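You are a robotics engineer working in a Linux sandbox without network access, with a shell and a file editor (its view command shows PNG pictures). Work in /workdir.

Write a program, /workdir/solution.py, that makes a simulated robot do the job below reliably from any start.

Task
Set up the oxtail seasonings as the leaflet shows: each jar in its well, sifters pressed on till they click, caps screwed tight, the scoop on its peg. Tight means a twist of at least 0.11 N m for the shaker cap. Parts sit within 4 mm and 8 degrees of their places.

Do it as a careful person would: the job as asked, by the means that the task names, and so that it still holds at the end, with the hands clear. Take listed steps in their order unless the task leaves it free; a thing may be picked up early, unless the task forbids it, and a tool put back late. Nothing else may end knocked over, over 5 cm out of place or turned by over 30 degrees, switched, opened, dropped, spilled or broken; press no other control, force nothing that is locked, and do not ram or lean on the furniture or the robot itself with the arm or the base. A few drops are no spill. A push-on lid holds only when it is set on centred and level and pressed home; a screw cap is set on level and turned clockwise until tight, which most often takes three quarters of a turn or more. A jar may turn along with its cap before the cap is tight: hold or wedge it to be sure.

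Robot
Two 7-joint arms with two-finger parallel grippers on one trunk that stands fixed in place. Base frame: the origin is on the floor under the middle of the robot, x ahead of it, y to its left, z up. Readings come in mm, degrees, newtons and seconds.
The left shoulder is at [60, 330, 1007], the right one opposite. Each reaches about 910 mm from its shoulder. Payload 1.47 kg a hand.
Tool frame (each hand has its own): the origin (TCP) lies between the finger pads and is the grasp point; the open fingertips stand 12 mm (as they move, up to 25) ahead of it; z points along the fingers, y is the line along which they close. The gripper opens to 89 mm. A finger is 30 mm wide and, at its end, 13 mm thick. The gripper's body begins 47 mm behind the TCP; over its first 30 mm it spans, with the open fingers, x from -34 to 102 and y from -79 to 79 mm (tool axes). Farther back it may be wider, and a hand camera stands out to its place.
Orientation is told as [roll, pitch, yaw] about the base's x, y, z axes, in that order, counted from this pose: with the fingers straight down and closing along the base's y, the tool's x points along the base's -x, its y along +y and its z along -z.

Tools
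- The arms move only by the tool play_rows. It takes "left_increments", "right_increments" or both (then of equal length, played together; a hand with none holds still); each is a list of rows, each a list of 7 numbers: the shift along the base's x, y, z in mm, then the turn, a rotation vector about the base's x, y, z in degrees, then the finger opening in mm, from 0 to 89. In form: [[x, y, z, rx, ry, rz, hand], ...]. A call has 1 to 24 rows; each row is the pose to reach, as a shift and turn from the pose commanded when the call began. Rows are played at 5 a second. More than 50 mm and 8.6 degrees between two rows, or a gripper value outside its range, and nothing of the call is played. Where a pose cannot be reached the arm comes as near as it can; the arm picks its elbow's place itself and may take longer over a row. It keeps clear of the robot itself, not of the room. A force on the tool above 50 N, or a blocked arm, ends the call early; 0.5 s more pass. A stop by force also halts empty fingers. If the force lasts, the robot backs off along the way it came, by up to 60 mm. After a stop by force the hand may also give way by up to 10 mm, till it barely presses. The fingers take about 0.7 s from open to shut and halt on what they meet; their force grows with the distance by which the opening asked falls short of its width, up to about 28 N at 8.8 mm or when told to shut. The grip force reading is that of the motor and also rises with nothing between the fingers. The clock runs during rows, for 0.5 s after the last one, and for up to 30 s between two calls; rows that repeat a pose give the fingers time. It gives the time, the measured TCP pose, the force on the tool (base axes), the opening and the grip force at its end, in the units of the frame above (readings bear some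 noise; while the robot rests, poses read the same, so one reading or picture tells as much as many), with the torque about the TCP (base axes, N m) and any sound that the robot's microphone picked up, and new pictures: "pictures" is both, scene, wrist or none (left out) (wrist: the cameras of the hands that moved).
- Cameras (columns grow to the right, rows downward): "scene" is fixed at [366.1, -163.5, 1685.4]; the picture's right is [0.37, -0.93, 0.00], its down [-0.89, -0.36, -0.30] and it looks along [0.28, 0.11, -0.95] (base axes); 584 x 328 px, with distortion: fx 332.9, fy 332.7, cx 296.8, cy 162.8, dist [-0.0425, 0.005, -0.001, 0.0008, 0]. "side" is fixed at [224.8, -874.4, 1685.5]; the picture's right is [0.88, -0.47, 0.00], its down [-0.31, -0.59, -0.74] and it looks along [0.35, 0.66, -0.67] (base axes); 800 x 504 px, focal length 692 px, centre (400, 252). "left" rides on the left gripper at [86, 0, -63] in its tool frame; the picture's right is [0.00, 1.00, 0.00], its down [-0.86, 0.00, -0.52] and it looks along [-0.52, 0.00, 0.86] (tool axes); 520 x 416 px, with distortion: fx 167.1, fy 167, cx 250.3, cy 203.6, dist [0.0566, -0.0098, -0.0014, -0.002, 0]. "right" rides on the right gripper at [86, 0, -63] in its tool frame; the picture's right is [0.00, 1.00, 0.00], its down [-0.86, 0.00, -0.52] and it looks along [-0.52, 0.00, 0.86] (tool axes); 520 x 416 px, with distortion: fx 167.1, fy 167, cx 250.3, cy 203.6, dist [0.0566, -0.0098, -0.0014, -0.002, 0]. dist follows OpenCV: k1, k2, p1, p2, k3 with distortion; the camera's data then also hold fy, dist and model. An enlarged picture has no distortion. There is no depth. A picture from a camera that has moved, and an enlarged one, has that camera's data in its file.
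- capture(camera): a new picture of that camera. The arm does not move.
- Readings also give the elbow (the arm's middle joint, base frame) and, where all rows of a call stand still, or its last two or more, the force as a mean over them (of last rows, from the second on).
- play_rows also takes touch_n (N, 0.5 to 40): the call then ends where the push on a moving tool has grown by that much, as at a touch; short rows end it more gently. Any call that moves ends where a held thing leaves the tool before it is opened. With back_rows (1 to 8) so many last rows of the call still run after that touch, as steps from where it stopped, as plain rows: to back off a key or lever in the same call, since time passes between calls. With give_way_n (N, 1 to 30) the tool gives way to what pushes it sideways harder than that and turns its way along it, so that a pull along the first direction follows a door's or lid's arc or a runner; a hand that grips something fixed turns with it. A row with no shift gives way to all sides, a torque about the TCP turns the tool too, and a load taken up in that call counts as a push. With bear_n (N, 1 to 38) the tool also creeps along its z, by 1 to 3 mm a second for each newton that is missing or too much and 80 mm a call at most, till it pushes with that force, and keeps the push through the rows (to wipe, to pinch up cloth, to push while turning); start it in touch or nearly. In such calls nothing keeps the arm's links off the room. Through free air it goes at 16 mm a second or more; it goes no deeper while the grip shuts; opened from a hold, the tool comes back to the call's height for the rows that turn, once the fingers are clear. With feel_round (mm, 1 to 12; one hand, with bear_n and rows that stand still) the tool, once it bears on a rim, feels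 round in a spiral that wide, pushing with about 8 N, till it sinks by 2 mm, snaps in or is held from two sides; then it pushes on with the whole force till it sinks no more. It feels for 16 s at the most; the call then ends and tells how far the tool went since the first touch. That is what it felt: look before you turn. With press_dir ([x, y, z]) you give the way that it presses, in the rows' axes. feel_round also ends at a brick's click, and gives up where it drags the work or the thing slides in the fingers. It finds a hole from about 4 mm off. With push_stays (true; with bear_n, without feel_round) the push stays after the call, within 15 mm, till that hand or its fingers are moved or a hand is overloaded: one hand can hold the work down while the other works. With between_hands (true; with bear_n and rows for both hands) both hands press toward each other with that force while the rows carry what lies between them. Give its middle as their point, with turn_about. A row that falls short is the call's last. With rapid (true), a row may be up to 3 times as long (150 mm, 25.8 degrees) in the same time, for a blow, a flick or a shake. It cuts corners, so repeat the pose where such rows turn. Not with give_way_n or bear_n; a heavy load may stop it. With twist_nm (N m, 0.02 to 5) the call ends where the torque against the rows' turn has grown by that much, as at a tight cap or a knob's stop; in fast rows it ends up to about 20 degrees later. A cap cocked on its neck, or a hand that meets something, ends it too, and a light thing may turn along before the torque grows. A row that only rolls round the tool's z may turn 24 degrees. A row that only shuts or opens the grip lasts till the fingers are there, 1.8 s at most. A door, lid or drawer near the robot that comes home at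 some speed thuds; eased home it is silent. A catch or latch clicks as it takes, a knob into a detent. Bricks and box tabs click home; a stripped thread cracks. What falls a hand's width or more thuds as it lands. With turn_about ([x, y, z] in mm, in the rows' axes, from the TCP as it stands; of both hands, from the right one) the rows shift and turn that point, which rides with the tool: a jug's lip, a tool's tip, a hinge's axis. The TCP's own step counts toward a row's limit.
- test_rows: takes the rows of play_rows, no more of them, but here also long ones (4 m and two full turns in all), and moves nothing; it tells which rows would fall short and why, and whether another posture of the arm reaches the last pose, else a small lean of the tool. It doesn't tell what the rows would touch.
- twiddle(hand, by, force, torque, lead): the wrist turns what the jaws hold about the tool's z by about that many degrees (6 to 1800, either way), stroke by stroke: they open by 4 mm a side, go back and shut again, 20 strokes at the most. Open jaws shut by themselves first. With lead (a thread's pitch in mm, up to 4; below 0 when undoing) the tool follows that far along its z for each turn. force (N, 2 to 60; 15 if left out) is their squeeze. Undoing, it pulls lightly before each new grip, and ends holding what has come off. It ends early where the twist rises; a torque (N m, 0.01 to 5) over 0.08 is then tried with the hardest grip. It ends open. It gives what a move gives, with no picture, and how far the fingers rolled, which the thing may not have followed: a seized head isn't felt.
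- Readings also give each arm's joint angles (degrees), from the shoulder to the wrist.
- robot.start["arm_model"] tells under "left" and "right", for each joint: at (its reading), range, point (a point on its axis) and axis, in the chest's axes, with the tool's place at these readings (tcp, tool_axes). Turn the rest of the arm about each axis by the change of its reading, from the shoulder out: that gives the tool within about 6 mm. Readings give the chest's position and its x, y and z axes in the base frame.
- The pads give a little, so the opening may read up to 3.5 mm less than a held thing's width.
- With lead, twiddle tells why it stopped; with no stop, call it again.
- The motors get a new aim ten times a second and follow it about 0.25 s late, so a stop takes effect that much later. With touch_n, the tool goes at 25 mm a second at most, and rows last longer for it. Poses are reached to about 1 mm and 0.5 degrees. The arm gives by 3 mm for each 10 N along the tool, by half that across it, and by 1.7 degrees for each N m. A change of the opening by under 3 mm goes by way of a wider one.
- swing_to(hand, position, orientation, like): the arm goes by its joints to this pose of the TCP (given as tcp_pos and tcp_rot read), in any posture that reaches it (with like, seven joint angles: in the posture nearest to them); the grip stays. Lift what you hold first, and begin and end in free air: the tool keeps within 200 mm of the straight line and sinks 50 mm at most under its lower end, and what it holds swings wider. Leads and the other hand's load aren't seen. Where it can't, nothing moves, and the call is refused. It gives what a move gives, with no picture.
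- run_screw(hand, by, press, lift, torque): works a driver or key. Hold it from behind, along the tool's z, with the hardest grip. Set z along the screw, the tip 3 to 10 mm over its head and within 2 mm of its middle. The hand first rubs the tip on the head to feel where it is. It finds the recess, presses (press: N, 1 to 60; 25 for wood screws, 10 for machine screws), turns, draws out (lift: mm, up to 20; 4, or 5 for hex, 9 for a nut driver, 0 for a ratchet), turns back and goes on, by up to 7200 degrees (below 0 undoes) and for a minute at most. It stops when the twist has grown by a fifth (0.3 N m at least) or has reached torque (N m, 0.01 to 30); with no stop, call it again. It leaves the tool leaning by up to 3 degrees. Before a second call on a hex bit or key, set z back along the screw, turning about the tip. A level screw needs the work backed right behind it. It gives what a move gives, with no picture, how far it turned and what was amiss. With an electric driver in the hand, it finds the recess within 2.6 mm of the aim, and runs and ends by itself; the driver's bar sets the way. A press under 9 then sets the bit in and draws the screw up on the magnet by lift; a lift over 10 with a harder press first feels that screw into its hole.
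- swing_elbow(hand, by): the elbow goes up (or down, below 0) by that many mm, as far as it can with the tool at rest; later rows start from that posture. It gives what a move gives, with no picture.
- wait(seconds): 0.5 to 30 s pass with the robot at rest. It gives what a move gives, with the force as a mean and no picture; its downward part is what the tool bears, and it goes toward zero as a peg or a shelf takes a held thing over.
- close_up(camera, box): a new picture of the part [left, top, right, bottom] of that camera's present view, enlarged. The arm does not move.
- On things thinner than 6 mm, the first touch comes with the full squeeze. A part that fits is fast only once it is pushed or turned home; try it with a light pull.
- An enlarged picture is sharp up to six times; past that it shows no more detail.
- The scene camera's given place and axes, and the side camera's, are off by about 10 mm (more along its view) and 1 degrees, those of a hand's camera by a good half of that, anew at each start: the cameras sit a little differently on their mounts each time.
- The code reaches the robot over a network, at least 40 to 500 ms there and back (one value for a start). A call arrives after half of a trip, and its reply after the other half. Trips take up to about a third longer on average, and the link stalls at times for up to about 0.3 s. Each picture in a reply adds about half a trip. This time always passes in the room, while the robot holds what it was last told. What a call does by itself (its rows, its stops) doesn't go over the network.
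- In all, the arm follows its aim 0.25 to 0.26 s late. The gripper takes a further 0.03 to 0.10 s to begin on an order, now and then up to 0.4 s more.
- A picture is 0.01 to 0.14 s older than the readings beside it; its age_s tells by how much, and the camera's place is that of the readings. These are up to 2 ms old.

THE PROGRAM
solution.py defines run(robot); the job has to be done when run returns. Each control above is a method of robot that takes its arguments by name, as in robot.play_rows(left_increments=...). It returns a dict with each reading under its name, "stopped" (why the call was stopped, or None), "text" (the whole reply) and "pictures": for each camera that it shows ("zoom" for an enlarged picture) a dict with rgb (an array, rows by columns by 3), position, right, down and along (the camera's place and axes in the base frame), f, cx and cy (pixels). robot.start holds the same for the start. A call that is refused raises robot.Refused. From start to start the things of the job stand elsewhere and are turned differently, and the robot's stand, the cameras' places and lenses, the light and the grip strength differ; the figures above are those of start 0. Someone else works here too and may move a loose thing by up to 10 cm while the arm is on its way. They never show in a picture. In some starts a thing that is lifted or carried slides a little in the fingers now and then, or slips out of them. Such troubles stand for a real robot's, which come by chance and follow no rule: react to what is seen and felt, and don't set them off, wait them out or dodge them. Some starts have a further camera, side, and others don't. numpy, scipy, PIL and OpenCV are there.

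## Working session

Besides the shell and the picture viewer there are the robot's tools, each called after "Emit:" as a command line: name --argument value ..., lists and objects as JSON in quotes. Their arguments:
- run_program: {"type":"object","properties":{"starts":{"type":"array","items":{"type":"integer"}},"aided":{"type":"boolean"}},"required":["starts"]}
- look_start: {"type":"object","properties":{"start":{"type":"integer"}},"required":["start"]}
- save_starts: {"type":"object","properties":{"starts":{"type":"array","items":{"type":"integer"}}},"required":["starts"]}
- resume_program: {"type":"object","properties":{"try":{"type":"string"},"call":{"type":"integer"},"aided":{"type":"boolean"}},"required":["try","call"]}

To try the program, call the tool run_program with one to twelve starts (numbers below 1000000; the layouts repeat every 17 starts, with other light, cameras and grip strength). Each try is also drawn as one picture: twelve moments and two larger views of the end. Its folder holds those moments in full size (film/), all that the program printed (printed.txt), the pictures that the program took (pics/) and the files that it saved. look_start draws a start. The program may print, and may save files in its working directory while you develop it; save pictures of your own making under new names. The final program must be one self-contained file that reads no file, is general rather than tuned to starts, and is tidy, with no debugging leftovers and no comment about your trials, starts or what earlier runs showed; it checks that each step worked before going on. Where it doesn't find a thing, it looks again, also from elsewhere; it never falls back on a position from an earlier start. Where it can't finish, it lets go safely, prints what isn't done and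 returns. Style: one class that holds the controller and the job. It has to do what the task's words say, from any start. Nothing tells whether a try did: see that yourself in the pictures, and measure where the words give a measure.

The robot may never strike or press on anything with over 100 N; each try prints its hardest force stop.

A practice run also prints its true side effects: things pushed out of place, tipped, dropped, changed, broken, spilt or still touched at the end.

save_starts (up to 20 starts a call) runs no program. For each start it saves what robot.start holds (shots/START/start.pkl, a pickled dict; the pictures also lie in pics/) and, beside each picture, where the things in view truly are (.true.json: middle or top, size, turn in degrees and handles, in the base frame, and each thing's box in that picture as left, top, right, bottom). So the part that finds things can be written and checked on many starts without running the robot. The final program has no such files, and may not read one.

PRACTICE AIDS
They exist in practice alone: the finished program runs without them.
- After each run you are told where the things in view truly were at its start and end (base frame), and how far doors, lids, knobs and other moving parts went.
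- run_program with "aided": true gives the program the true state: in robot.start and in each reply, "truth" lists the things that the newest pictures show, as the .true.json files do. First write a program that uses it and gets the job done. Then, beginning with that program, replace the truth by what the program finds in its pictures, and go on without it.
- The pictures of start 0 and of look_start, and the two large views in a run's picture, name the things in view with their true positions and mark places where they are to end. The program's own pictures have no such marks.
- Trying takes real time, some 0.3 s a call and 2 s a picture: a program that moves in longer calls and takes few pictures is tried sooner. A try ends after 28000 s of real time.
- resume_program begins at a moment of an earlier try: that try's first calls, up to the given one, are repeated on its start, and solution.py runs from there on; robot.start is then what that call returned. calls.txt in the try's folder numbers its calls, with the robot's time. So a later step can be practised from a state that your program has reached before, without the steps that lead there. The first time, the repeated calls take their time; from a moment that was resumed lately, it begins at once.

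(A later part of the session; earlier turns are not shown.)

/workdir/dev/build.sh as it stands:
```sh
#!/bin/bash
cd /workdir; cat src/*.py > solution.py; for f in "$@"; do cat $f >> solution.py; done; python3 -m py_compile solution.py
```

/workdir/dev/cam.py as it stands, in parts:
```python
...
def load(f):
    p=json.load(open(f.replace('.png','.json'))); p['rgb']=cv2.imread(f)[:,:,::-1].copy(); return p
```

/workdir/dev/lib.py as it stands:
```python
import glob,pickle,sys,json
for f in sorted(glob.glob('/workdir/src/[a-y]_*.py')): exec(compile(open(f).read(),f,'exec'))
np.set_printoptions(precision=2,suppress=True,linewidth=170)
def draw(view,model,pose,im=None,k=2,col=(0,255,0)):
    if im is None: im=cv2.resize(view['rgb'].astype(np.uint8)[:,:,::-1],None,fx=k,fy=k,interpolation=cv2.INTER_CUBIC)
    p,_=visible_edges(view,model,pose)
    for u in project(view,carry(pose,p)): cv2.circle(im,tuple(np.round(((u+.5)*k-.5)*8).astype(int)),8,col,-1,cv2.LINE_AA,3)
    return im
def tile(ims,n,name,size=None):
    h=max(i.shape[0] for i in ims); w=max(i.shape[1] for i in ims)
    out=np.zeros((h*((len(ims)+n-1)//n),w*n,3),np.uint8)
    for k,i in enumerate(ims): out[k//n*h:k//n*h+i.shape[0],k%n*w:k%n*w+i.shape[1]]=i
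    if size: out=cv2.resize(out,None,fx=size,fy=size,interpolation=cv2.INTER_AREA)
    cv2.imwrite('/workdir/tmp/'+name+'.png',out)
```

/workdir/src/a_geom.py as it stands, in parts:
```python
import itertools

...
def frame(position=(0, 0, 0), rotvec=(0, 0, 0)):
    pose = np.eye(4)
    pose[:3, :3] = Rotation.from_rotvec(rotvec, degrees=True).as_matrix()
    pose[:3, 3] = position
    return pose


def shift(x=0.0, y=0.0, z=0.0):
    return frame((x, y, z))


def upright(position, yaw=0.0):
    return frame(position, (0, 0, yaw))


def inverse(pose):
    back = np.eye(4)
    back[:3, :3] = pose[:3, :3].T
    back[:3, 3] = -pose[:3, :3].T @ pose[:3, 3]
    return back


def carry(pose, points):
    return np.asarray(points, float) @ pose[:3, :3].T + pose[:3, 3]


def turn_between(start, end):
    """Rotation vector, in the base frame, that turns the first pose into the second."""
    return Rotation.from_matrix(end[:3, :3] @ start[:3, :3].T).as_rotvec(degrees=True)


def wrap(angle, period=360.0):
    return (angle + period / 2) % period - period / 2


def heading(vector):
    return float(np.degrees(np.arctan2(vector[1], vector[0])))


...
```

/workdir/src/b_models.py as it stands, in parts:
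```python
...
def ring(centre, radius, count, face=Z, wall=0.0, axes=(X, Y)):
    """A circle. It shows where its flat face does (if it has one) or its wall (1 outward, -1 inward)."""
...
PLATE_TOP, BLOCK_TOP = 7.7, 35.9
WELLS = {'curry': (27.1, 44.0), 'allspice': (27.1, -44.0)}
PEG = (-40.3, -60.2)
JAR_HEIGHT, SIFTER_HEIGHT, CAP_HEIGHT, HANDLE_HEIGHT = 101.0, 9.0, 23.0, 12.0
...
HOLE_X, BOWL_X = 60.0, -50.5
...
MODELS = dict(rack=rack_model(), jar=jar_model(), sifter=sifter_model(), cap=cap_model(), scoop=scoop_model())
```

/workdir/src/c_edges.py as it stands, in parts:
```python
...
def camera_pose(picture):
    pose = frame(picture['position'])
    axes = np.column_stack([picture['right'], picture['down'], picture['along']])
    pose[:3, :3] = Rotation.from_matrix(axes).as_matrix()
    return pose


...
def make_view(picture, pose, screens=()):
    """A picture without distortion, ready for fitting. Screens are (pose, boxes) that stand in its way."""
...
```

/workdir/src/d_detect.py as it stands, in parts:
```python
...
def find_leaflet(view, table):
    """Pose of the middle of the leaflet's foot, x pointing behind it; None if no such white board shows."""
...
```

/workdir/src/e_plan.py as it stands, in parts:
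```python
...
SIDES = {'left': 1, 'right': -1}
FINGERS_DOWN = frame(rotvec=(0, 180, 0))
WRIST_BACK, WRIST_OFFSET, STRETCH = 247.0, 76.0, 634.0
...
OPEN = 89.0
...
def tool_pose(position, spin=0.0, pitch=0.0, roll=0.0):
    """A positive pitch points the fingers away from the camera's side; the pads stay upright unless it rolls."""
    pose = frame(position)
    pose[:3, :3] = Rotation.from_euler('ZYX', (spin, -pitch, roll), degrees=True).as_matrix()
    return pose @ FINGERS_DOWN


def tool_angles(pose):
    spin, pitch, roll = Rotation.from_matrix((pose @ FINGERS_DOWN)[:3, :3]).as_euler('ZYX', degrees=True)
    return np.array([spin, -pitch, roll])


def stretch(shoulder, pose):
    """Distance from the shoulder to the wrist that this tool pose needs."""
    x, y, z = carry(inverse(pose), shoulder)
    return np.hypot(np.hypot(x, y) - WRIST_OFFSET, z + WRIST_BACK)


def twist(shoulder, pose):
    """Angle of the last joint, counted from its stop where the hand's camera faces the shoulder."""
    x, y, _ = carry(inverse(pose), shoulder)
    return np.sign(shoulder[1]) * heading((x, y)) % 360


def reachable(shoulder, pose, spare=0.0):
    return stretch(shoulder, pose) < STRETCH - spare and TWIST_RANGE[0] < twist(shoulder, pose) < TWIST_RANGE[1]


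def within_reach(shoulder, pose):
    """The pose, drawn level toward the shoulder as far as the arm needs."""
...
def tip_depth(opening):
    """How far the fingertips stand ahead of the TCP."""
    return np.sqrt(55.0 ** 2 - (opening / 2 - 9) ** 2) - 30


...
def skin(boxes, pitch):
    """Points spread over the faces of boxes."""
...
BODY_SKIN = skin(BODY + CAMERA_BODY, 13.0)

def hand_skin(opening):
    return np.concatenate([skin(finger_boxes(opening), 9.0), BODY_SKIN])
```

View /workdir/tmp/sc.png

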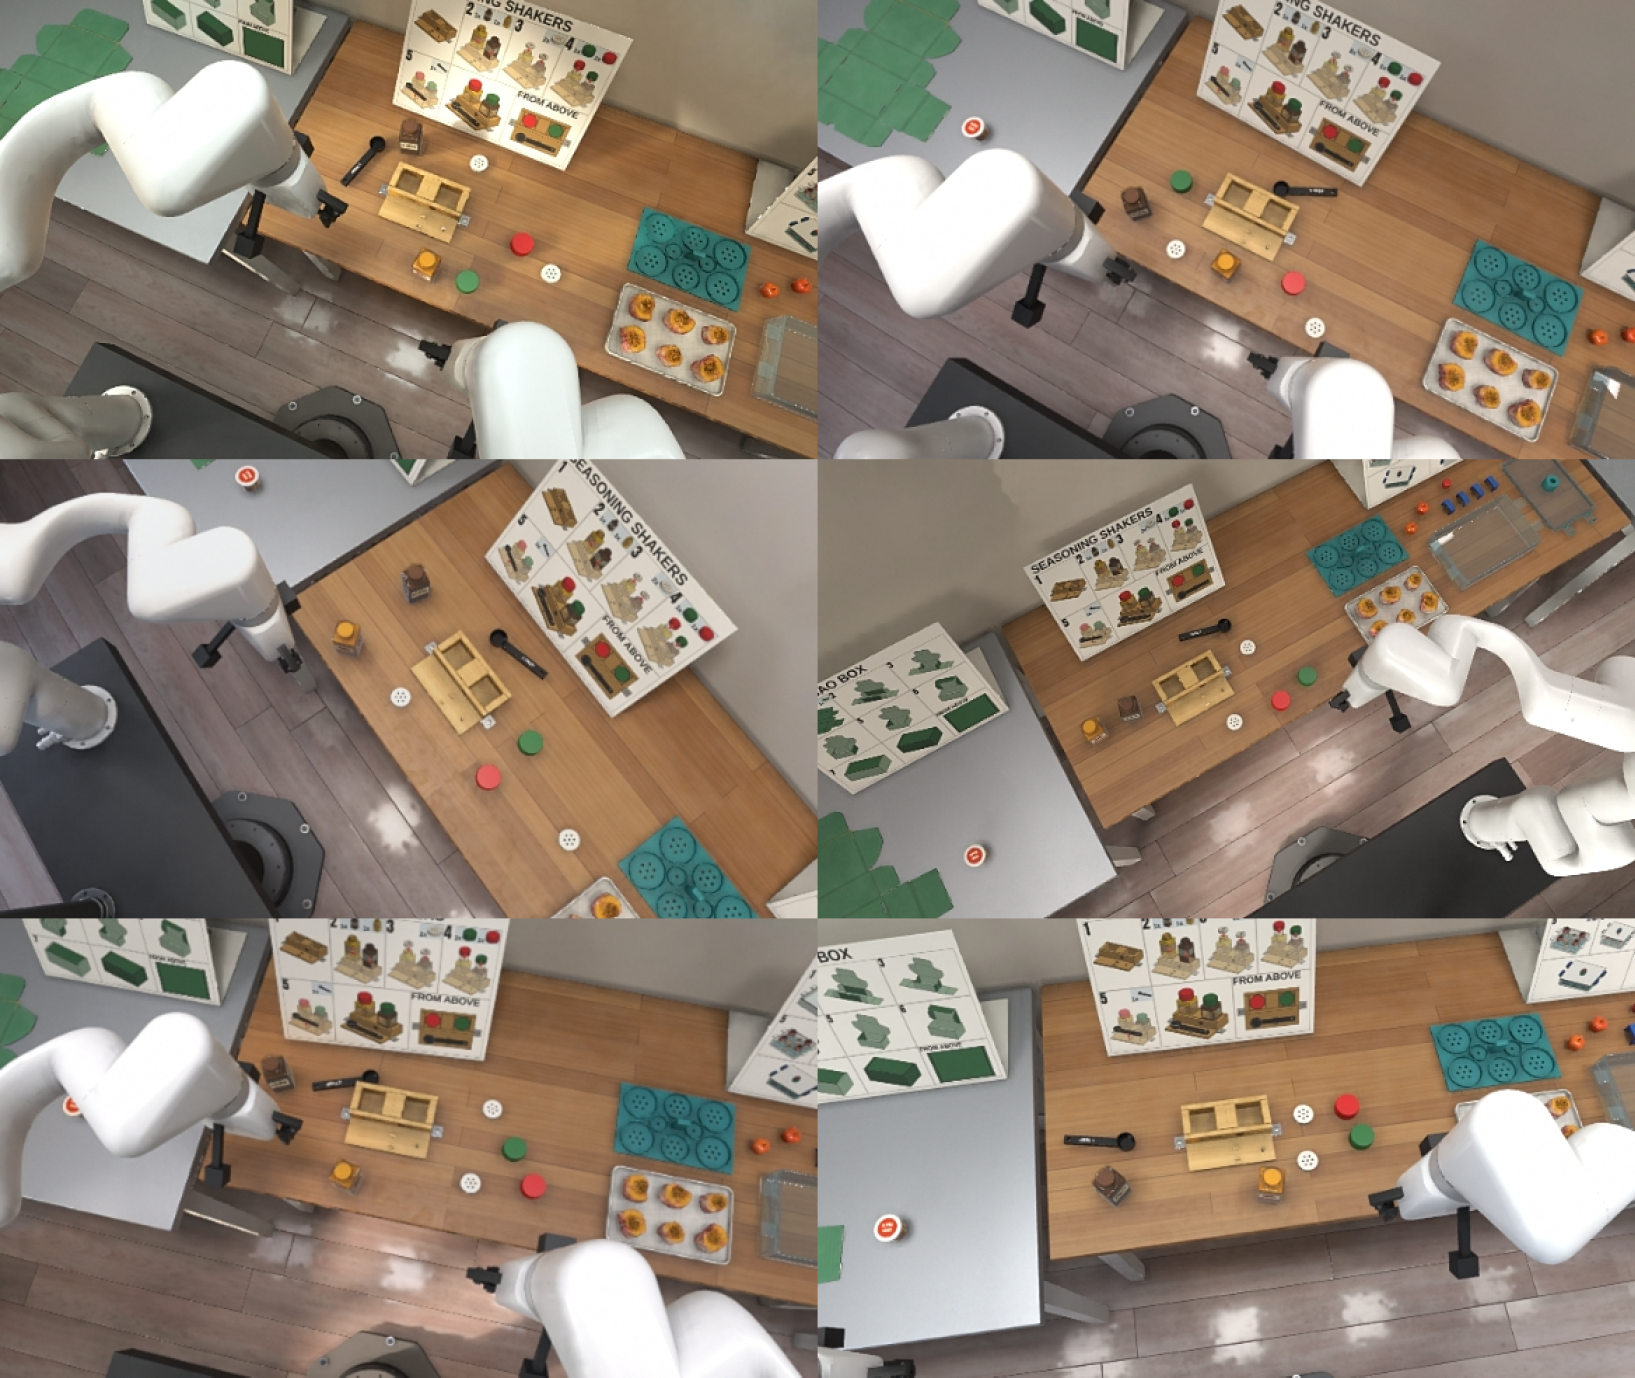

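```bash
cd /workdir && cat > src/f_room.py <<'E'


# ---------------------------------------------------------------- what the hand must keep clear of
# A lump is a box (low corner, high corner) swollen sideways by a radius.

def lump(low, high, radius=0.0):
    return np.array(low, float), np.array(high, float), radius


def post(x, y, radius, height):
    return lump((x, y, 0), (x, y, height), radius)


LUMPS = {
    'rack': [lump((-61.2, -82.1, 0), (61, 82.1, PLATE_TOP)), lump((-7.1, -82.1, 0), (61, 82.1, BLOCK_TOP)),
             lump((-10.5, -104, 0), (12.3, 104, 5)), post(*PEG, 3, 25), lump((-53.2, -16, 0), (-27.4, -4, 12.4))],
    'jar': [lump((-21, -21, 0), (21, 21, 82), 2), post(0, 0, 19, JAR_HEIGHT)],
    'sifter': [post(0, 0, 19, SIFTER_HEIGHT)],
    'cap': [post(0, 0, 23, CAP_HEIGHT)],
    'scoop': [lump((-35, -7.5, 0), (69.4, 7.5, HANDLE_HEIGHT)), post(BOWL_X, 0, 18, 18)],
    'leaflet': [lump((0, -212, 0), (140, 212, 300))],
}


def lump_distance(points, lumps):
    nearest = np.full(len(points), np.inf)
    for low, high, radius in lumps:
        x, y, z = np.maximum(low - points, points - high).T
        level = np.hypot(np.maximum(x, 0), np.maximum(y, 0)) + np.minimum(np.maximum(x, y), 0) - radius
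        nearest = np.minimum(nearest, np.hypot(np.maximum(level, 0), np.maximum(z, 0))
                             + np.minimum(np.maximum(level, z), 0))
    return nearest


def clearance(points, obstacles, enough=40.0):
    """Least distance from the points to obstacles, given as (pose, lumps); no more than enough."""
    least = enough
    for pose, lumps in obstacles:
        local = carry(inverse(pose), points)
        low = np.min([low - (radius, radius, 0) for low, _, radius in lumps], 0) - least
        high = np.max([high + (radius, radius, 0) for _, high, radius in lumps], 0) + least
        local = local[((local > low) & (local < high)).all(1)]
        if len(local):
            least = min(least, lump_distance(local, lumps).min())
    return least


def lump_skin(lumps):
    points = []
    for low, high, radius in lumps:
        rim = ring(0 * Z, radius, 12 if radius > 3 else 1)[:, 0]
        points.append((skin([(low, high)], 10.0)[:, None] + rim).reshape(-1, 3))
    return np.unique(np.concatenate(points), axis=0)


# ---------------------------------------------------------------- ways to take hold

WIDTHS = {'jar': 46.0, 'sifter': 38.0, 'cap': 46.0, 'scoop': 15.0}
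PITCHES = (0, -5, 5, -10, 10, -15, 15, -20, 20, -25, 25, -30, -35, -40)


def low_grip(width, pitch, floor, rise, along=0.0, spin=0.0):
    """A grip near the fingertips. Their lowest corner is floor above the thing's foot, and the pads
    meet the upright through the given place at most rise above that."""
    sine = np.sin(np.radians(pitch))
    x = np.sign(sine) * max(15 - rise / max(abs(sine), 1e-6), 0)
    height = floor + 15 * abs(sine) - x * sine
    return tool_pose((along, 0, height), spin, pitch) @ shift(-x, 0, -tip_depth(width))


def grips(kind, pitch):
    """Tool poses in the thing's own frame."""
    if kind == 'jar':
        return [tool_pose((0, 0, 68), 0, pitch)]
    if kind == 'sifter':
        return [low_grip(WIDTHS[kind], pitch, 1.3, 2.0)]
    if kind == 'cap':
        return [low_grip(WIDTHS[kind], pitch, 4.0, 5.0)]
    return [low_grip(WIDTHS[kind], pitch, 5.5 if abs(pitch) < 8 else 1.5, 3.0, 0, spin) for spin in (180, 0)]


def alike(kind, pose):
    """The poses in which a thing of this kind lies just as in the given one."""
    period = MODELS[kind]['period'] or 15.0
    return [pose @ upright((0, 0, 0), yaw) for yaw in np.arange(0, 360, period)]


def blend(start, end, share):
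    pose = frame(rotvec=turn_between(start, end) * share) @ start
    pose[:3, 3] = start[:3, 3] + (end[:3, 3] - start[:3, 3]) * share
    return pose


def steps(start, end, stride, turn=6.0):
    """Poses from just after start up to end, at most stride (mm) and turn (degrees) apart."""
    count = int(max(np.linalg.norm(end[:3, 3] - start[:3, 3]) / stride,
                    np.linalg.norm(turn_between(start, end)) / turn) - 1e-6) + 1
    return [blend(start, end, k / count) for k in range(1, count + 1)]


def arch(shoulder, start, goal, spin, height, back, stride):
    """A way that rises to a height and draws back, crosses over while it spins by so much, and comes down."""
    angles = tool_angles(start)
    change = np.r_[spin, (tool_angles(goal) - angles)[1:]]
    first, last = (np.r_[pose[:2, 3] - (back, 0), height] for pose in (start, goal))
    count = int(max(np.linalg.norm(last - first) / stride, np.linalg.norm(change) / 6.0)) + 1
    over = [within_reach(shoulder, tool_pose(first + (last - first) * k / count, *(angles + change * k / count)))
            for k in range(count + 1)]
    corners = [start] + over + [goal]
    return [pose for a, b in zip(corners, corners[1:]) if not np.allclose(a, b, atol=1e-3)
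            for pose in steps(a, b, 1.2 * stride, 6.5)]
E
cat > src/z_job.py <<'E'


KINDS = {'rack': 'rack', 'curry': 'jar', 'allspice': 'jar', 'sifter 1': 'sifter', 'sifter 2': 'sifter',
         'red': 'cap', 'green': 'cap', 'scoop': 'scoop'}
LEAFLET_LEAN = 25.0
HOVER = 60.0


class Job:
    def __init__(self, robot):
        self.robot = robot
        self.now = robot.start
        self.shoulder = {hand: np.array(robot.start['arm_model'][hand]['point'][0]) + robot.start['chest position']
                         for hand in SIDES}
        self.opening = {hand: OPEN for hand in SIDES}
        self.aim = {hand: self.tool(hand) for hand in SIDES}
        self.table = 740.0
        self.things = {}
        self.leaflet = None
        self.held = None

    # ------------------------------------------------------------ moving

    def tool(self, hand):
        pose = frame(self.now[hand + '_tcp_pos'])
        pose[:3, :3] = Rotation.from_euler('xyz', self.now[hand + '_tcp_rot'], degrees=True).as_matrix()
        return pose @ FINGERS_DOWN

    def play(self, hand, poses, trust=1.0, **options):
        """Plays poses as rows. Trust is how far the measured pose then replaces the one aimed at."""
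        aim = self.aim[hand]
        rows = [[float(v) for v in (*(pose[:3, 3] - aim[:3, 3]), *turn_between(aim, pose), self.opening[hand])]
                for pose in poses]
        self.now = self.robot.play_rows(**{hand + '_increments': rows}, **options)
        self.aim[hand] = blend(poses[-1], self.tool(hand), 1.0 if self.now['stopped'] else trust)
        return not self.now['stopped']

    def follow(self, hand, poses, trust=1.0, **options):
        for first in range(0, len(poses), 20):
            part = poses[first:first + 20]
            last = first + 20 >= len(poses)
            if not self.play(hand, part + part[-1:] * (2 * last), trust * last, **options):
                return False
        return True

    def slide(self, hand, goal, stride=20.0, trust=0.4, **options):
        return self.follow(hand, steps(self.aim[hand], goal, stride), trust, **options)

    def set_fingers(self, hand, opening):
        self.opening[hand] = float(opening)
        self.play(hand, [self.aim[hand]] * 3, 0.0)
        return self.now[hand + '_width']

    def obstacles(self, *without):
        found = [(pose, LUMPS[KINDS[name]]) for name, pose in self.things.items() if name not in without]
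        if self.leaflet is not None:
            found.append((self.leaflet @ frame(rotvec=(0, LEAFLET_LEAN, 0)), LUMPS['leaflet']))
        return found

    def spin_to(self, hand, goal):
        """The spin that brings the hand to the goal's heading without passing the last joint's stop."""
        start, shoulder = self.aim[hand], self.shoulder[hand]
        rough = (SIDES[hand] * (twist(shoulder, goal) - self.now[hand + '_joint angles'][6] - 180)
                 + wrap(heading(goal[:3, 3] - shoulder) - heading(start[:3, 3] - shoulder)))
        return rough + wrap(tool_angles(goal)[0] - tool_angles(start)[0] - rough)

    def route(self, hand, goal):
        start = self.aim[hand]
        points = hand_skin(WIDTHS[KINDS[self.held[0]]] if self.held else self.opening[hand])
        if self.held:
            points = np.concatenate([points, carry(self.held[1], lump_skin(LUMPS[KINDS[self.held[0]]]))])
        obstacles = self.obstacles(*(self.held or [None])[:1])
        ends = [(pose[:3, 3], clearance(carry(pose, points), obstacles)) for pose in (start, goal)]
        best = (-np.inf, None)
        for rise, back in sorted(itertools.product((0, 25, 50, 80, 120, 170), (0, 60, 130)), key=sum):
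            path = arch(self.shoulder[hand], start, goal, self.spin_to(hand, goal),
                        max(start[2, 3], goal[2, 3]) + rise, back, 25.0 if self.held else 35.0)
            spare = np.inf
            for pose in (pose for a, b in zip([start] + path, path) for pose in steps(a, b, 12.0)):
                wanted = min(20.0, *(room - 3 + 0.25 * np.linalg.norm(pose[:3, 3] - end) for end, room in ends))
                spare = min(spare, clearance(carry(pose, points), obstacles) - wanted)
                if spare < best[0]:
                    break
            if spare >= 0:
                return path
            best = max(best, (spare, path), key=lambda item: item[0])
        return best[1]

    def travel(self, hand, goal):
        path = self.route(hand, goal)
        return self.follow(hand, path) if path else True

    def park(self, hand):
        side = SIDES[hand]
        self.travel(hand, tool_pose((320, 500 * side, 1060), 60 * side))

    # ------------------------------------------------------------ choosing a grip

    def strain(self, hand, poses, opening, obstacles):
        """How awkward these tool poses are; infinite if one is out of reach or too near something."""
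        shoulder = self.shoulder[hand]
        if not all(reachable(shoulder, pose) for pose in poses):
            return np.inf
        points = np.concatenate([carry(pose, hand_skin(opening)) for pose in poses])
        room = min(clearance(points, obstacles, 20.0), carry(poses[0], BODY_SKIN)[:, 2].min() - self.table)
        if room < 2:
            return np.inf
        spare = STRETCH - max(stretch(shoulder, pose) for pose in poses)
        return 60 / room + max(0, 12 - spare) / 2 + max(0, abs(twist(shoulder, poses[0]) - 180) - 110) / 12

    def best_stance(self, hand, name, poses, grip, rise, *without):
        kind, obstacles = KINDS[name], self.obstacles(name, *without)
        options = [(self.strain(hand, [pose @ grip, shift(z=rise) @ pose @ grip, pose @ grip @ shift(z=-HOVER)],
                                WIDTHS[kind] + 16, obstacles), pose) for pose in poses]
        return min(options, key=lambda option: option[0])

    def plan(self, name, places, rise, *without):
        kind, best = KINDS[name], (np.inf, None)
        for pitch, hand in itertools.product(PITCHES, SIDES):
            for grip in grips(kind, pitch):
                cost = abs(pitch) / 3
                if cost + 6 < best[0]:
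                    taking, source = self.best_stance(hand, name, alike(kind, self.things[name]), grip, 25)
                    if cost + taking + 3 < best[0]:
                        leaving, place = self.best_stance(hand, name, places, grip, rise, *without)
                        best = min(best, (cost + taking + leaving, (hand, grip, source, place)), key=lambda o: o[0])
        return best
E
sed -i 's/^def hand_skin(opening):/@functools.lru_cache(None)\ndef hand_skin(opening):/' src/e_plan.py && sed -i 's/^import itertools/import functools\nimport itertools/' src/a_geom.py
cat > dev/aid.py <<'E'


import pickle, time
LOG = open('log.txt', 'w')
PICS = []
def log(*a):
    print(*a, file=LOG, flush=True)
def r1(v): return np.round(np.asarray(v, float), 1).tolist()
TRUE = {'square curry jar': 'jar', 'square allspice jar': 'jar', 'sifter': 'sifter', 'shaker cap': 'cap', 'measuring scoop': 'scoop'}
class Aid(Job):
    def play(self, hand, poses, trust=1.0, **options):
        ok = super().play(hand, poses, trust, **options)
        self.report(hand, poses[-1], f'n{len(poses)} {options or ""}')
        return ok
    def report(self, hand, goal, what):
        n = self.now; t = self.tool(hand)
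        log(f"{n['time']:.0f} {hand[0]} {what} at{r1(t[:3,3])} a{np.round(tool_angles(t)).astype(int).tolist()} e{r1(np.r_[t[:3,3]-goal[:3,3], np.linalg.norm(turn_between(goal,t))])} F{r1(n[hand+'_force'])} T{n[hand+'_torque']} w{n[hand+'_width']} g{n[hand+'_grasp_force']}",
            n['stopped'] or '', *[f'{k}={v}' for k, v in n.items() if k not in self.robot.start and k not in ('stopped', 'text') and 'allow a turn' not in k])
    def snap(self, hand, box=(150, 110, 350, 270), tag=''):
        z = self.robot.close_up(camera=hand, box=list(box))
        PICS.append(dict(tag=tag, hand=hand, tool=self.tool(hand), pic=z['pictures']['zoom'], opening=self.now[hand + '_width'], held=self.held, things=dict(self.things), truth=z.get('truth')))
        pickle.dump(PICS, open('pics.pkl', 'wb'))
        log('  snap', len(PICS) - 1, tag, [(t['name'][-9:], t['centre'], t['yaw'], t['tilt']) for t in z.get('truth') or [] if np.linalg.norm(np.array(t['centre']) - self.tool(hand)[:3, 3]) < 90])
    def start0(self):
        u = lambda x, y, yaw=0: upright((x, y, 740), yaw)
        self.things = {'rack': u(694.2, -39.7, 0.2), 'curry': u(563, -100, 85), 'allspice': u(813, 41, 12), 'scoop': u(736, 124, 165),
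                       'sifter 1': u(831, -115), 'sifter 2': u(654, -339), 'red': u(689, -263), 'green': u(571, -186)}
        p = pickle.load(open('/workdir/shots/0/start.pkl', 'rb'))['pictures']['scene'] if 'scene' not in self.robot.start['pictures'] else self.robot.start['pictures']['scene']
        self.leaflet = find_leaflet(make_view(p, camera_pose(p)), 740.)
    def take(self, name, hand, grip, source):
        other = 'left' if hand == 'right' else 'right'
        if self.aim[other][0, 3] > 340: self.park(other)
        self.opening[hand] = WIDTHS[KINDS[name]] + 16
        self.travel(hand, source @ grip @ shift(z=-HOVER))
        self.snap(hand, tag='hover ' + name)
        self.slide(hand, source @ grip, touch_n=5)
        self.slide(hand, source @ grip)
        self.set_fingers(hand, 0)
        self.held = (name, inverse(grip))
        self.slide(hand, shift(z=25) @ source @ grip)
    def leave(self, hand, place):
        name = self.held[0]
        self.set_fingers(hand, WIDTHS[KINDS[name]] + 16)
        self.things[name] = place; self.held = None
        self.slide(hand, self.aim[hand] @ shift(z=-HOVER), trust=1)
        self.snap(hand, tag='left ' + name)
E
cat > dev/e1.py <<'E'


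def run(robot):
    j = Aid(robot); j.start0()
    for name in ('curry', 'allspice'):
        t0 = time.process_time()
        place = j.things['rack'] @ shift(*WELLS[name], PLATE_TOP)
        cost, (hand, grip, source, place) = j.plan(name, alike('jar', place), 45)
        log(name, cost, hand, r1(tool_angles(source @ grip)), r1(tool_angles(place @ grip)), time.process_time() - t0)
        j.take(name, hand, grip, source)
        j.travel(hand, shift(z=42) @ place @ grip)
        j.slide(hand, shift(z=36) @ place @ grip)
        j.snap(hand, (100, 60, 400, 300), 'held ' + name)
        j.slide(hand, shift(z=-3) @ place @ grip, touch_n=6)
        j.leave(hand, place)
    for name, jar in (('sifter 1', 'curry'), ('sifter 2', 'allspice')):
        t0 = time.process_time()
        place = j.things[jar] @ shift(z=93.5)
        cost, (hand, grip, source, place) = j.plan(name, alike('sifter', place), 25, jar)
        log(name, cost, hand, r1(tool_angles(source @ grip)), r1(tool_angles(place @ grip)), time.process_time() - t0)
        j.take(name, hand, grip, source)
        j.travel(hand, shift(z=25) @ place @ grip)
        j.slide(hand, shift(z=15) @ place @ grip)
        j.snap(hand, tag='held ' + name)
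        j.slide(hand, shift(z=-5) @ place @ grip, 4, touch_n=3)
        for k in range(8):
            j.play(hand, [shift(z=-1.5) @ j.aim[hand]] * 3, 0)
            if j.now[hand + '_force'][2] > 30: break
        j.snap(hand, tag='pressed ' + name)
        j.slide(hand, shift(z=1) @ j.tool(hand))
        j.leave(hand, place)
E
dev/build.sh dev/aid.py dev/e1.py
```

```text
(no output)
```

Emit:
run_program --starts '[0]' --aided true

```text
start 0: the program crashed; ended at 33 s after 14 calls; force stops 0; side effects: none; picture: runs/009_start0/film.png
truly, at the start (base frame, mm): square curry jar middle [563.0, -100.0, 790.0], turned 85.0 degrees; square allspice jar middle [813.0, 41.0, 790.0], turned 12.0 degrees; measuring scoop middle [736.0, 124.0, 749.0], turned 165.0 degrees; sifter middle [831.0, -115.0, 744.0], turned -103.0 degrees; shaker cap middle [689.0, -263.0, 751.0], turned -156.0 degrees; sifter middle [654.0, -339.0, 744.0], turned 106.0 degrees; shaker cap middle [571.0, -186.0, 751.0], turned 116.0 degrees
truly, at the end (base frame, mm): square curry jar middle [721.0, 4.0, 798.0], turned 180.0 degrees; square allspice jar middle [813.0, 41.0, 790.0], turned 12.0 degrees; measuring scoop middle [736.0, 124.0, 749.0], turned 165.0 degrees; sifter middle [831.0, -115.0, 744.0], turned -103.0 degrees; shaker cap middle [689.0, -263.0, 751.0], turned -156.0 degrees; sifter middle [654.0, -339.0, 744.0], turned 106.0 degrees; shaker cap middle [571.0, -186.0, 751.0], turned 116.0 degrees; leaflet middle [989.0, -88.0, 873.0], turned -91.0 degrees; large curried oxtail piece middle [587.0, -524.0, 761.0], turned 131.0 degrees; small curried oxtail piece middle [583.0, -598.0, 761.0], turned -70.0 degrees; large curried oxtail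 piece middle [587.0, -675.0, 761.0], turned 64.0 degrees; butcher tray middle [620.0, -600.0, 747.0], turned -90.0 degrees; large curried oxtail piece middle [654.0, -525.0, 761.0], turned -70.0 degrees
Traceback (most recent call last):
  File "solution.py", line 805, in run
    cost, (hand, grip, source, place) = j.plan(name, alike('jar', place), 45)
          ^^^^^^^^^^^^^^^^^^^^^^^^^^^
TypeError: cannot unpack non-iterable NoneType object
```

```bash
cd /workdir && cat runs/009_start0/log.txt | cut -c1-330; ls runs/009_start0
```

```text
curry 11.702611490309664 left [85.0, -15.0, 0.0] [-179.8, -15.0, 0.0] 0.15003723299999994
5 r n13  at[320.8, -500.5, 1058.6] a[-60, 0, 0] e[0.8, -0.5, -1.4, 0.3] F[0.4, 0.5, 0.5] T[-0.01, 0.02, 0.05] w89.0 g0.1  left_mean force=[0.04, 0.01, 0.12] right_mean force=[-0.37, -0.63, 0.27]
10 l n22  at[564.1, -81.2, 866.5] a[85, -15, 0] e[-0.3, 3.3, 0.5, 0.0] F[-0.4, 0.3, 0.3] T[-0.01, -0.03, -0.01] w61.9 g0.0  left_mean force=[0.33, 0.06, -0.15] right_mean force=[-0.41, 0.15, 0.11]
  snap 0 hover curry [('curry jar', [563.0, -100.0, 790.0], 85.0, 0)]
15 l n6 {'touch_n': 5} at[562.7, -102.3, 807.1] a[85, -15, 0] e[-0.3, -2.3, -0.9, 0.0] F[-0.2, 1.2, -0.2] T[-0.03, -0.01, 0.02] w61.9 g0.0  left_mean force=[-0.22, -0.1, -0.46] right_mean force=[0.02, -0.21, -0.07]
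16 l n3  at[563.7, -101.9, 807.3] a[85, -15, 0] e[0.7, -1.9, -0.7, 0.0] F[0.0, 0.0, 0.1] T[0.04, 0.05, -0.03] w61.9 g0.1  left_mean force=[-0.22, 0.12, 0.28] right_mean force=[0.62, 0.42, -0.05]
18 l n3  at[563.7, -102.0, 807.4] a[85, -15, 0] e[0.4, -1.2, -0.3, 0.0] F[-0.9, 0.4, -0.1] T[0.0, 0.01, 0.0] w46.3 g27.9  left_mean force=[-0.1, -0.22, 0.09] right_mean force=[0.13, 0.08, 0.01]
20 l n4  at[563.3, -100.7, 833.4] a[85, -15, 0] e[0.3, -0.7, 0.4, 0.0] F[-0.5, -0.3, -1.6] T[-0.02, 0.0, 0.02] w46.3 g27.6  left_mean force=[-0.12, -0.02, -1.6] right_mean force=[-0.03, -0.01, 0.26]
25 l n21  at[721.6, 4.4, 859.1] a[180, -15, 0] e[0.5, 0.0, 1.4, 0.3] F[0.5, 0.4, -2.0] T[-0.03, 0.0, 0.05] w46.3 g28.1  left_mean force=[0.1, -0.33, -2.17] right_mean force=[0.09, -0.01, -0.01]
26 l n3  at[721.0, 3.2, 851.3] a[-180, -15, 0] e[-0.1, -1.2, -0.4, 0.2] F[-0.2, 0.5, -1.4] T[0.01, 0.02, 0.0] w46.3 g27.9  left_mean force=[0.18, 0.11, -1.74] right_mean force=[0.12, 0.21, -0.34]
  snap 1 held curry [('curry jar', [719.0, 3.0, 835.0], -180.0, 0)]
29 l n4 {'touch_n': 6} at[721.1, 2.6, 840.8] a[-180, -15, 0] e[-0.0, -1.8, 28.1, 0.2] F[1.6, -0.7, -0.2] T[-0.02, -0.12, -0.01] w46.3 g28.2 stopped in row 2 (left hand): the force on the tool changed by as much as was asked; the commanded pose now lies on the row's line, as far along as the tool got stopped in row 2 (left hand)=
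31 l n3  at[719.9, 3.7, 839.6] a[-180, -15, 0] e[-1.2, 1.1, -1.2, 0.1] F[0.0, -0.6, -0.4] T[-0.01, 0.02, -0.01] w62.5 g0.1  left_mean force=[0.19, -0.35, 0.17] right_mean force=[-0.28, 0.11, 0.07]
32 l n5  at[703.9, 2.6, 897.7] a[-180, -15, 0] e[-1.5, 0.1, -1.0, 0.4] F[0.4, -0.3, -0.1] T[0.05, 0.0, 0.0] w62.5 g0.1  left_mean force=[-0.13, -0.07, 0.35] right_mean force=[-0.29, 0.01, 0.11]
  snap 2 left curry []
calls.txt
film
film.png
log.txt
pics
pics.pkl
printed.txt
solution.py
```

```bash
cd /workdir && cat >> dev/lib.py <<'E'
class Fake:
    def __init__(s,n): s.start=pickle.load(open(f'/workdir/shots/{n}/start.pkl','rb'))
def load_job():
    import os,time
    g=globals(); exec(compile(open('/workdir/src/z_job.py').read(),'z_job','exec'),g)
    exec(compile(open('/workdir/dev/aid.py').read().replace("open('log.txt', 'w')","sys.stdout"),'aid','exec'),g)
E
cat > /tmp/t.py <<'E'
exec(open('/workdir/dev/lib.py').read()); load_job()
j=Aid(Fake(0)); j.start0(); print(j.leaflet[:3,3],heading(j.leaflet[:3,0]))
for hand in SIDES:
  for p in (-20,-25,-30,-35,-40,25):
    g=grips('jar',p)[0]
    for P in alike('jar',j.things['allspice']):
        ps=[P@g,shift(z=25)@P@g,P@g@shift(z=-60)]
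        st=max(stretch(j.shoulder[hand],q) for q in ps)
        if st<650: print(hand,p,r1(tool_angles(P@g)),round(st),round(twist(j.shoulder[hand],P@g)),[round(clearance(np.concatenate([carry(q,hand_skin(62.)) for q in ps]),[o])) for o in j.obstacles('allspice')])
E
python3 /tmp/t.py
```

```text
[891. -99. 740.] -1.5000000000000002
left -30 [-168.0, -30.0, 0.0] 636 222 [40, 40, 32, 40, 40, 40, 40, 40]
left -35 [-168.0, -35.0, 0.0] 625 225 [40, 40, 32, 40, 40, 40, 40, 40]
left -40 [-168.0, -40.0, 0.0] 614 228 [40, 40, 33, 40, 40, 40, 40, 40]
right -35 [-168.0, -35.0, 0.0] 641 200 [40, 40, 32, 40, 40, 40, 40, 40]
right -40 [-168.0, -40.0, 0.0] 629 203 [40, 40, 33, 40, 40, 40, 40, 40]
```

```bash
cd /workdir && cat > /tmp/t.py <<'E'
exec(open('/workdir/dev/lib.py').read()); load_job()
j=Aid(Fake(0)); j.start0(); j.things['curry']=j.things['rack'] @ shift(*WELLS['curry'], PLATE_TOP)
place=j.things['rack'] @ shift(*WELLS['allspice'], PLATE_TOP)
for hand in ['left']:
  for p in (-35,):
    g=grips('jar',p)[0]
    for P in alike('jar',place)+alike('jar',j.things['allspice']):
        ps=[P@g,shift(z=45)@P@g,P@g@shift(z=-60)]
        st=max(stretch(j.shoulder[hand],q) for q in ps)
        if st<650: print(hand,p,r1(tool_angles(P@g)),round(st),round(twist(j.shoulder[hand],P@g)),[round(clearance(np.concatenate([carry(q,hand_skin(62.)) for q in ps]),[o])) for o in j.obstacles('allspice')])
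E
python3 /tmp/t.py
```

```text
left -35 [90.2, -35.0, 0.0] 642 109 [14, 0, 40, 40, 40, 40, 40, 40]
left -35 [-179.8, -35.0, 0.0] 597 224 [14, 6, 40, 40, 40, 40, 40, 40]
left -35 [-168.0, -35.0, 0.0] 625 225 [40, -8, 32, 40, 40, 40, 40, 40]
```

```bash
cd /workdir && python3 - <<'E'
import re
s=open('dev/aid.py').read()
s=s.replace("""        self.slide(hand, source @ grip, touch_n=5)
        self.slide(hand, source @ grip)
""","""        for h in (40, 20): self.slide(hand, source @ grip @ shift(z=-h), trust=.8)
        self.slide(hand, source @ grip, touch_n=5)
""").replace("'allow a turn' not in k","'allow a turn' not in k and 'mean force' not in k and 'stopped' not in k").replace("n['stopped'] or ''","(n['stopped'] or '')[:75]").replace("F{r1(n[hand+'_force'])}","F{r1(n.get(hand+'_mean force', n[hand+'_force']))}")
open('dev/aid.py','w').write(s)
s=open('dev/e1.py').read()
s=s.replace("('curry', 'allspice'):","('allspice', 'curry'):")
s=s.replace("""        j.travel(hand, shift(z=42) @ place @ grip)
        j.slide(hand, shift(z=36) @ place @ grip)
""","""        j.travel(hand, shift(z=60) @ place @ grip)
        for h in (48, 40, 33): j.slide(hand, shift(z=h) @ place @ grip, trust=.8)
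""").replace("""        j.travel(hand, shift(z=25) @ place @ grip)
        j.slide(hand, shift(z=15) @ place @ grip)
""","""        j.travel(hand, shift(z=40) @ place @ grip)
        for h in (28, 20, 13): j.slide(hand, shift(z=h) @ place @ grip, trust=.8)
""")
open('dev/e1.py','w').write(s)
E
dev/build.sh dev/aid.py dev/e1.py
```

```text
(no output)
```

Emit:
run_program --starts '[0]' --aided true

```text
start 0: the program ran to its end; ended at 176 s after 92 calls; force stops 0; side effects: none; picture: runs/010_start0/film.png
truly, at the start (base frame, mm): square curry jar middle [563.0, -100.0, 790.0], turned 85.0 degrees; square allspice jar middle [813.0, 41.0, 790.0], turned 12.0 degrees; measuring scoop middle [736.0, 124.0, 749.0], turned 165.0 degrees; sifter middle [831.0, -115.0, 744.0], turned -103.0 degrees; shaker cap middle [689.0, -263.0, 751.0], turned -156.0 degrees; sifter middle [654.0, -339.0, 744.0], turned 106.0 degrees; shaker cap middle [571.0, -186.0, 751.0], turned 116.0 degrees
truly, at the end (base frame, mm): square curry jar middle [722.0, 5.0, 798.0], turned 180.0 degrees; square allspice jar middle [721.0, -84.0, 798.0], turned 0.0 degrees; measuring scoop middle [736.0, 124.0, 749.0], turned 165.0 degrees; sifter middle [722.0, 5.0, 847.0], turned -133.0 degrees; shaker cap middle [689.0, -263.0, 751.0], turned -156.0 degrees; sifter middle [721.0, -84.0, 847.0], turned -133.0 degrees; shaker cap middle [571.0, -186.0, 751.0], turned 116.0 degrees; leaflet middle [989.0, -88.0, 873.0], turned -91.0 degrees; pepper sauce pot middle [595.0, 590.0, 756.0], turned -90.0 degrees
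```

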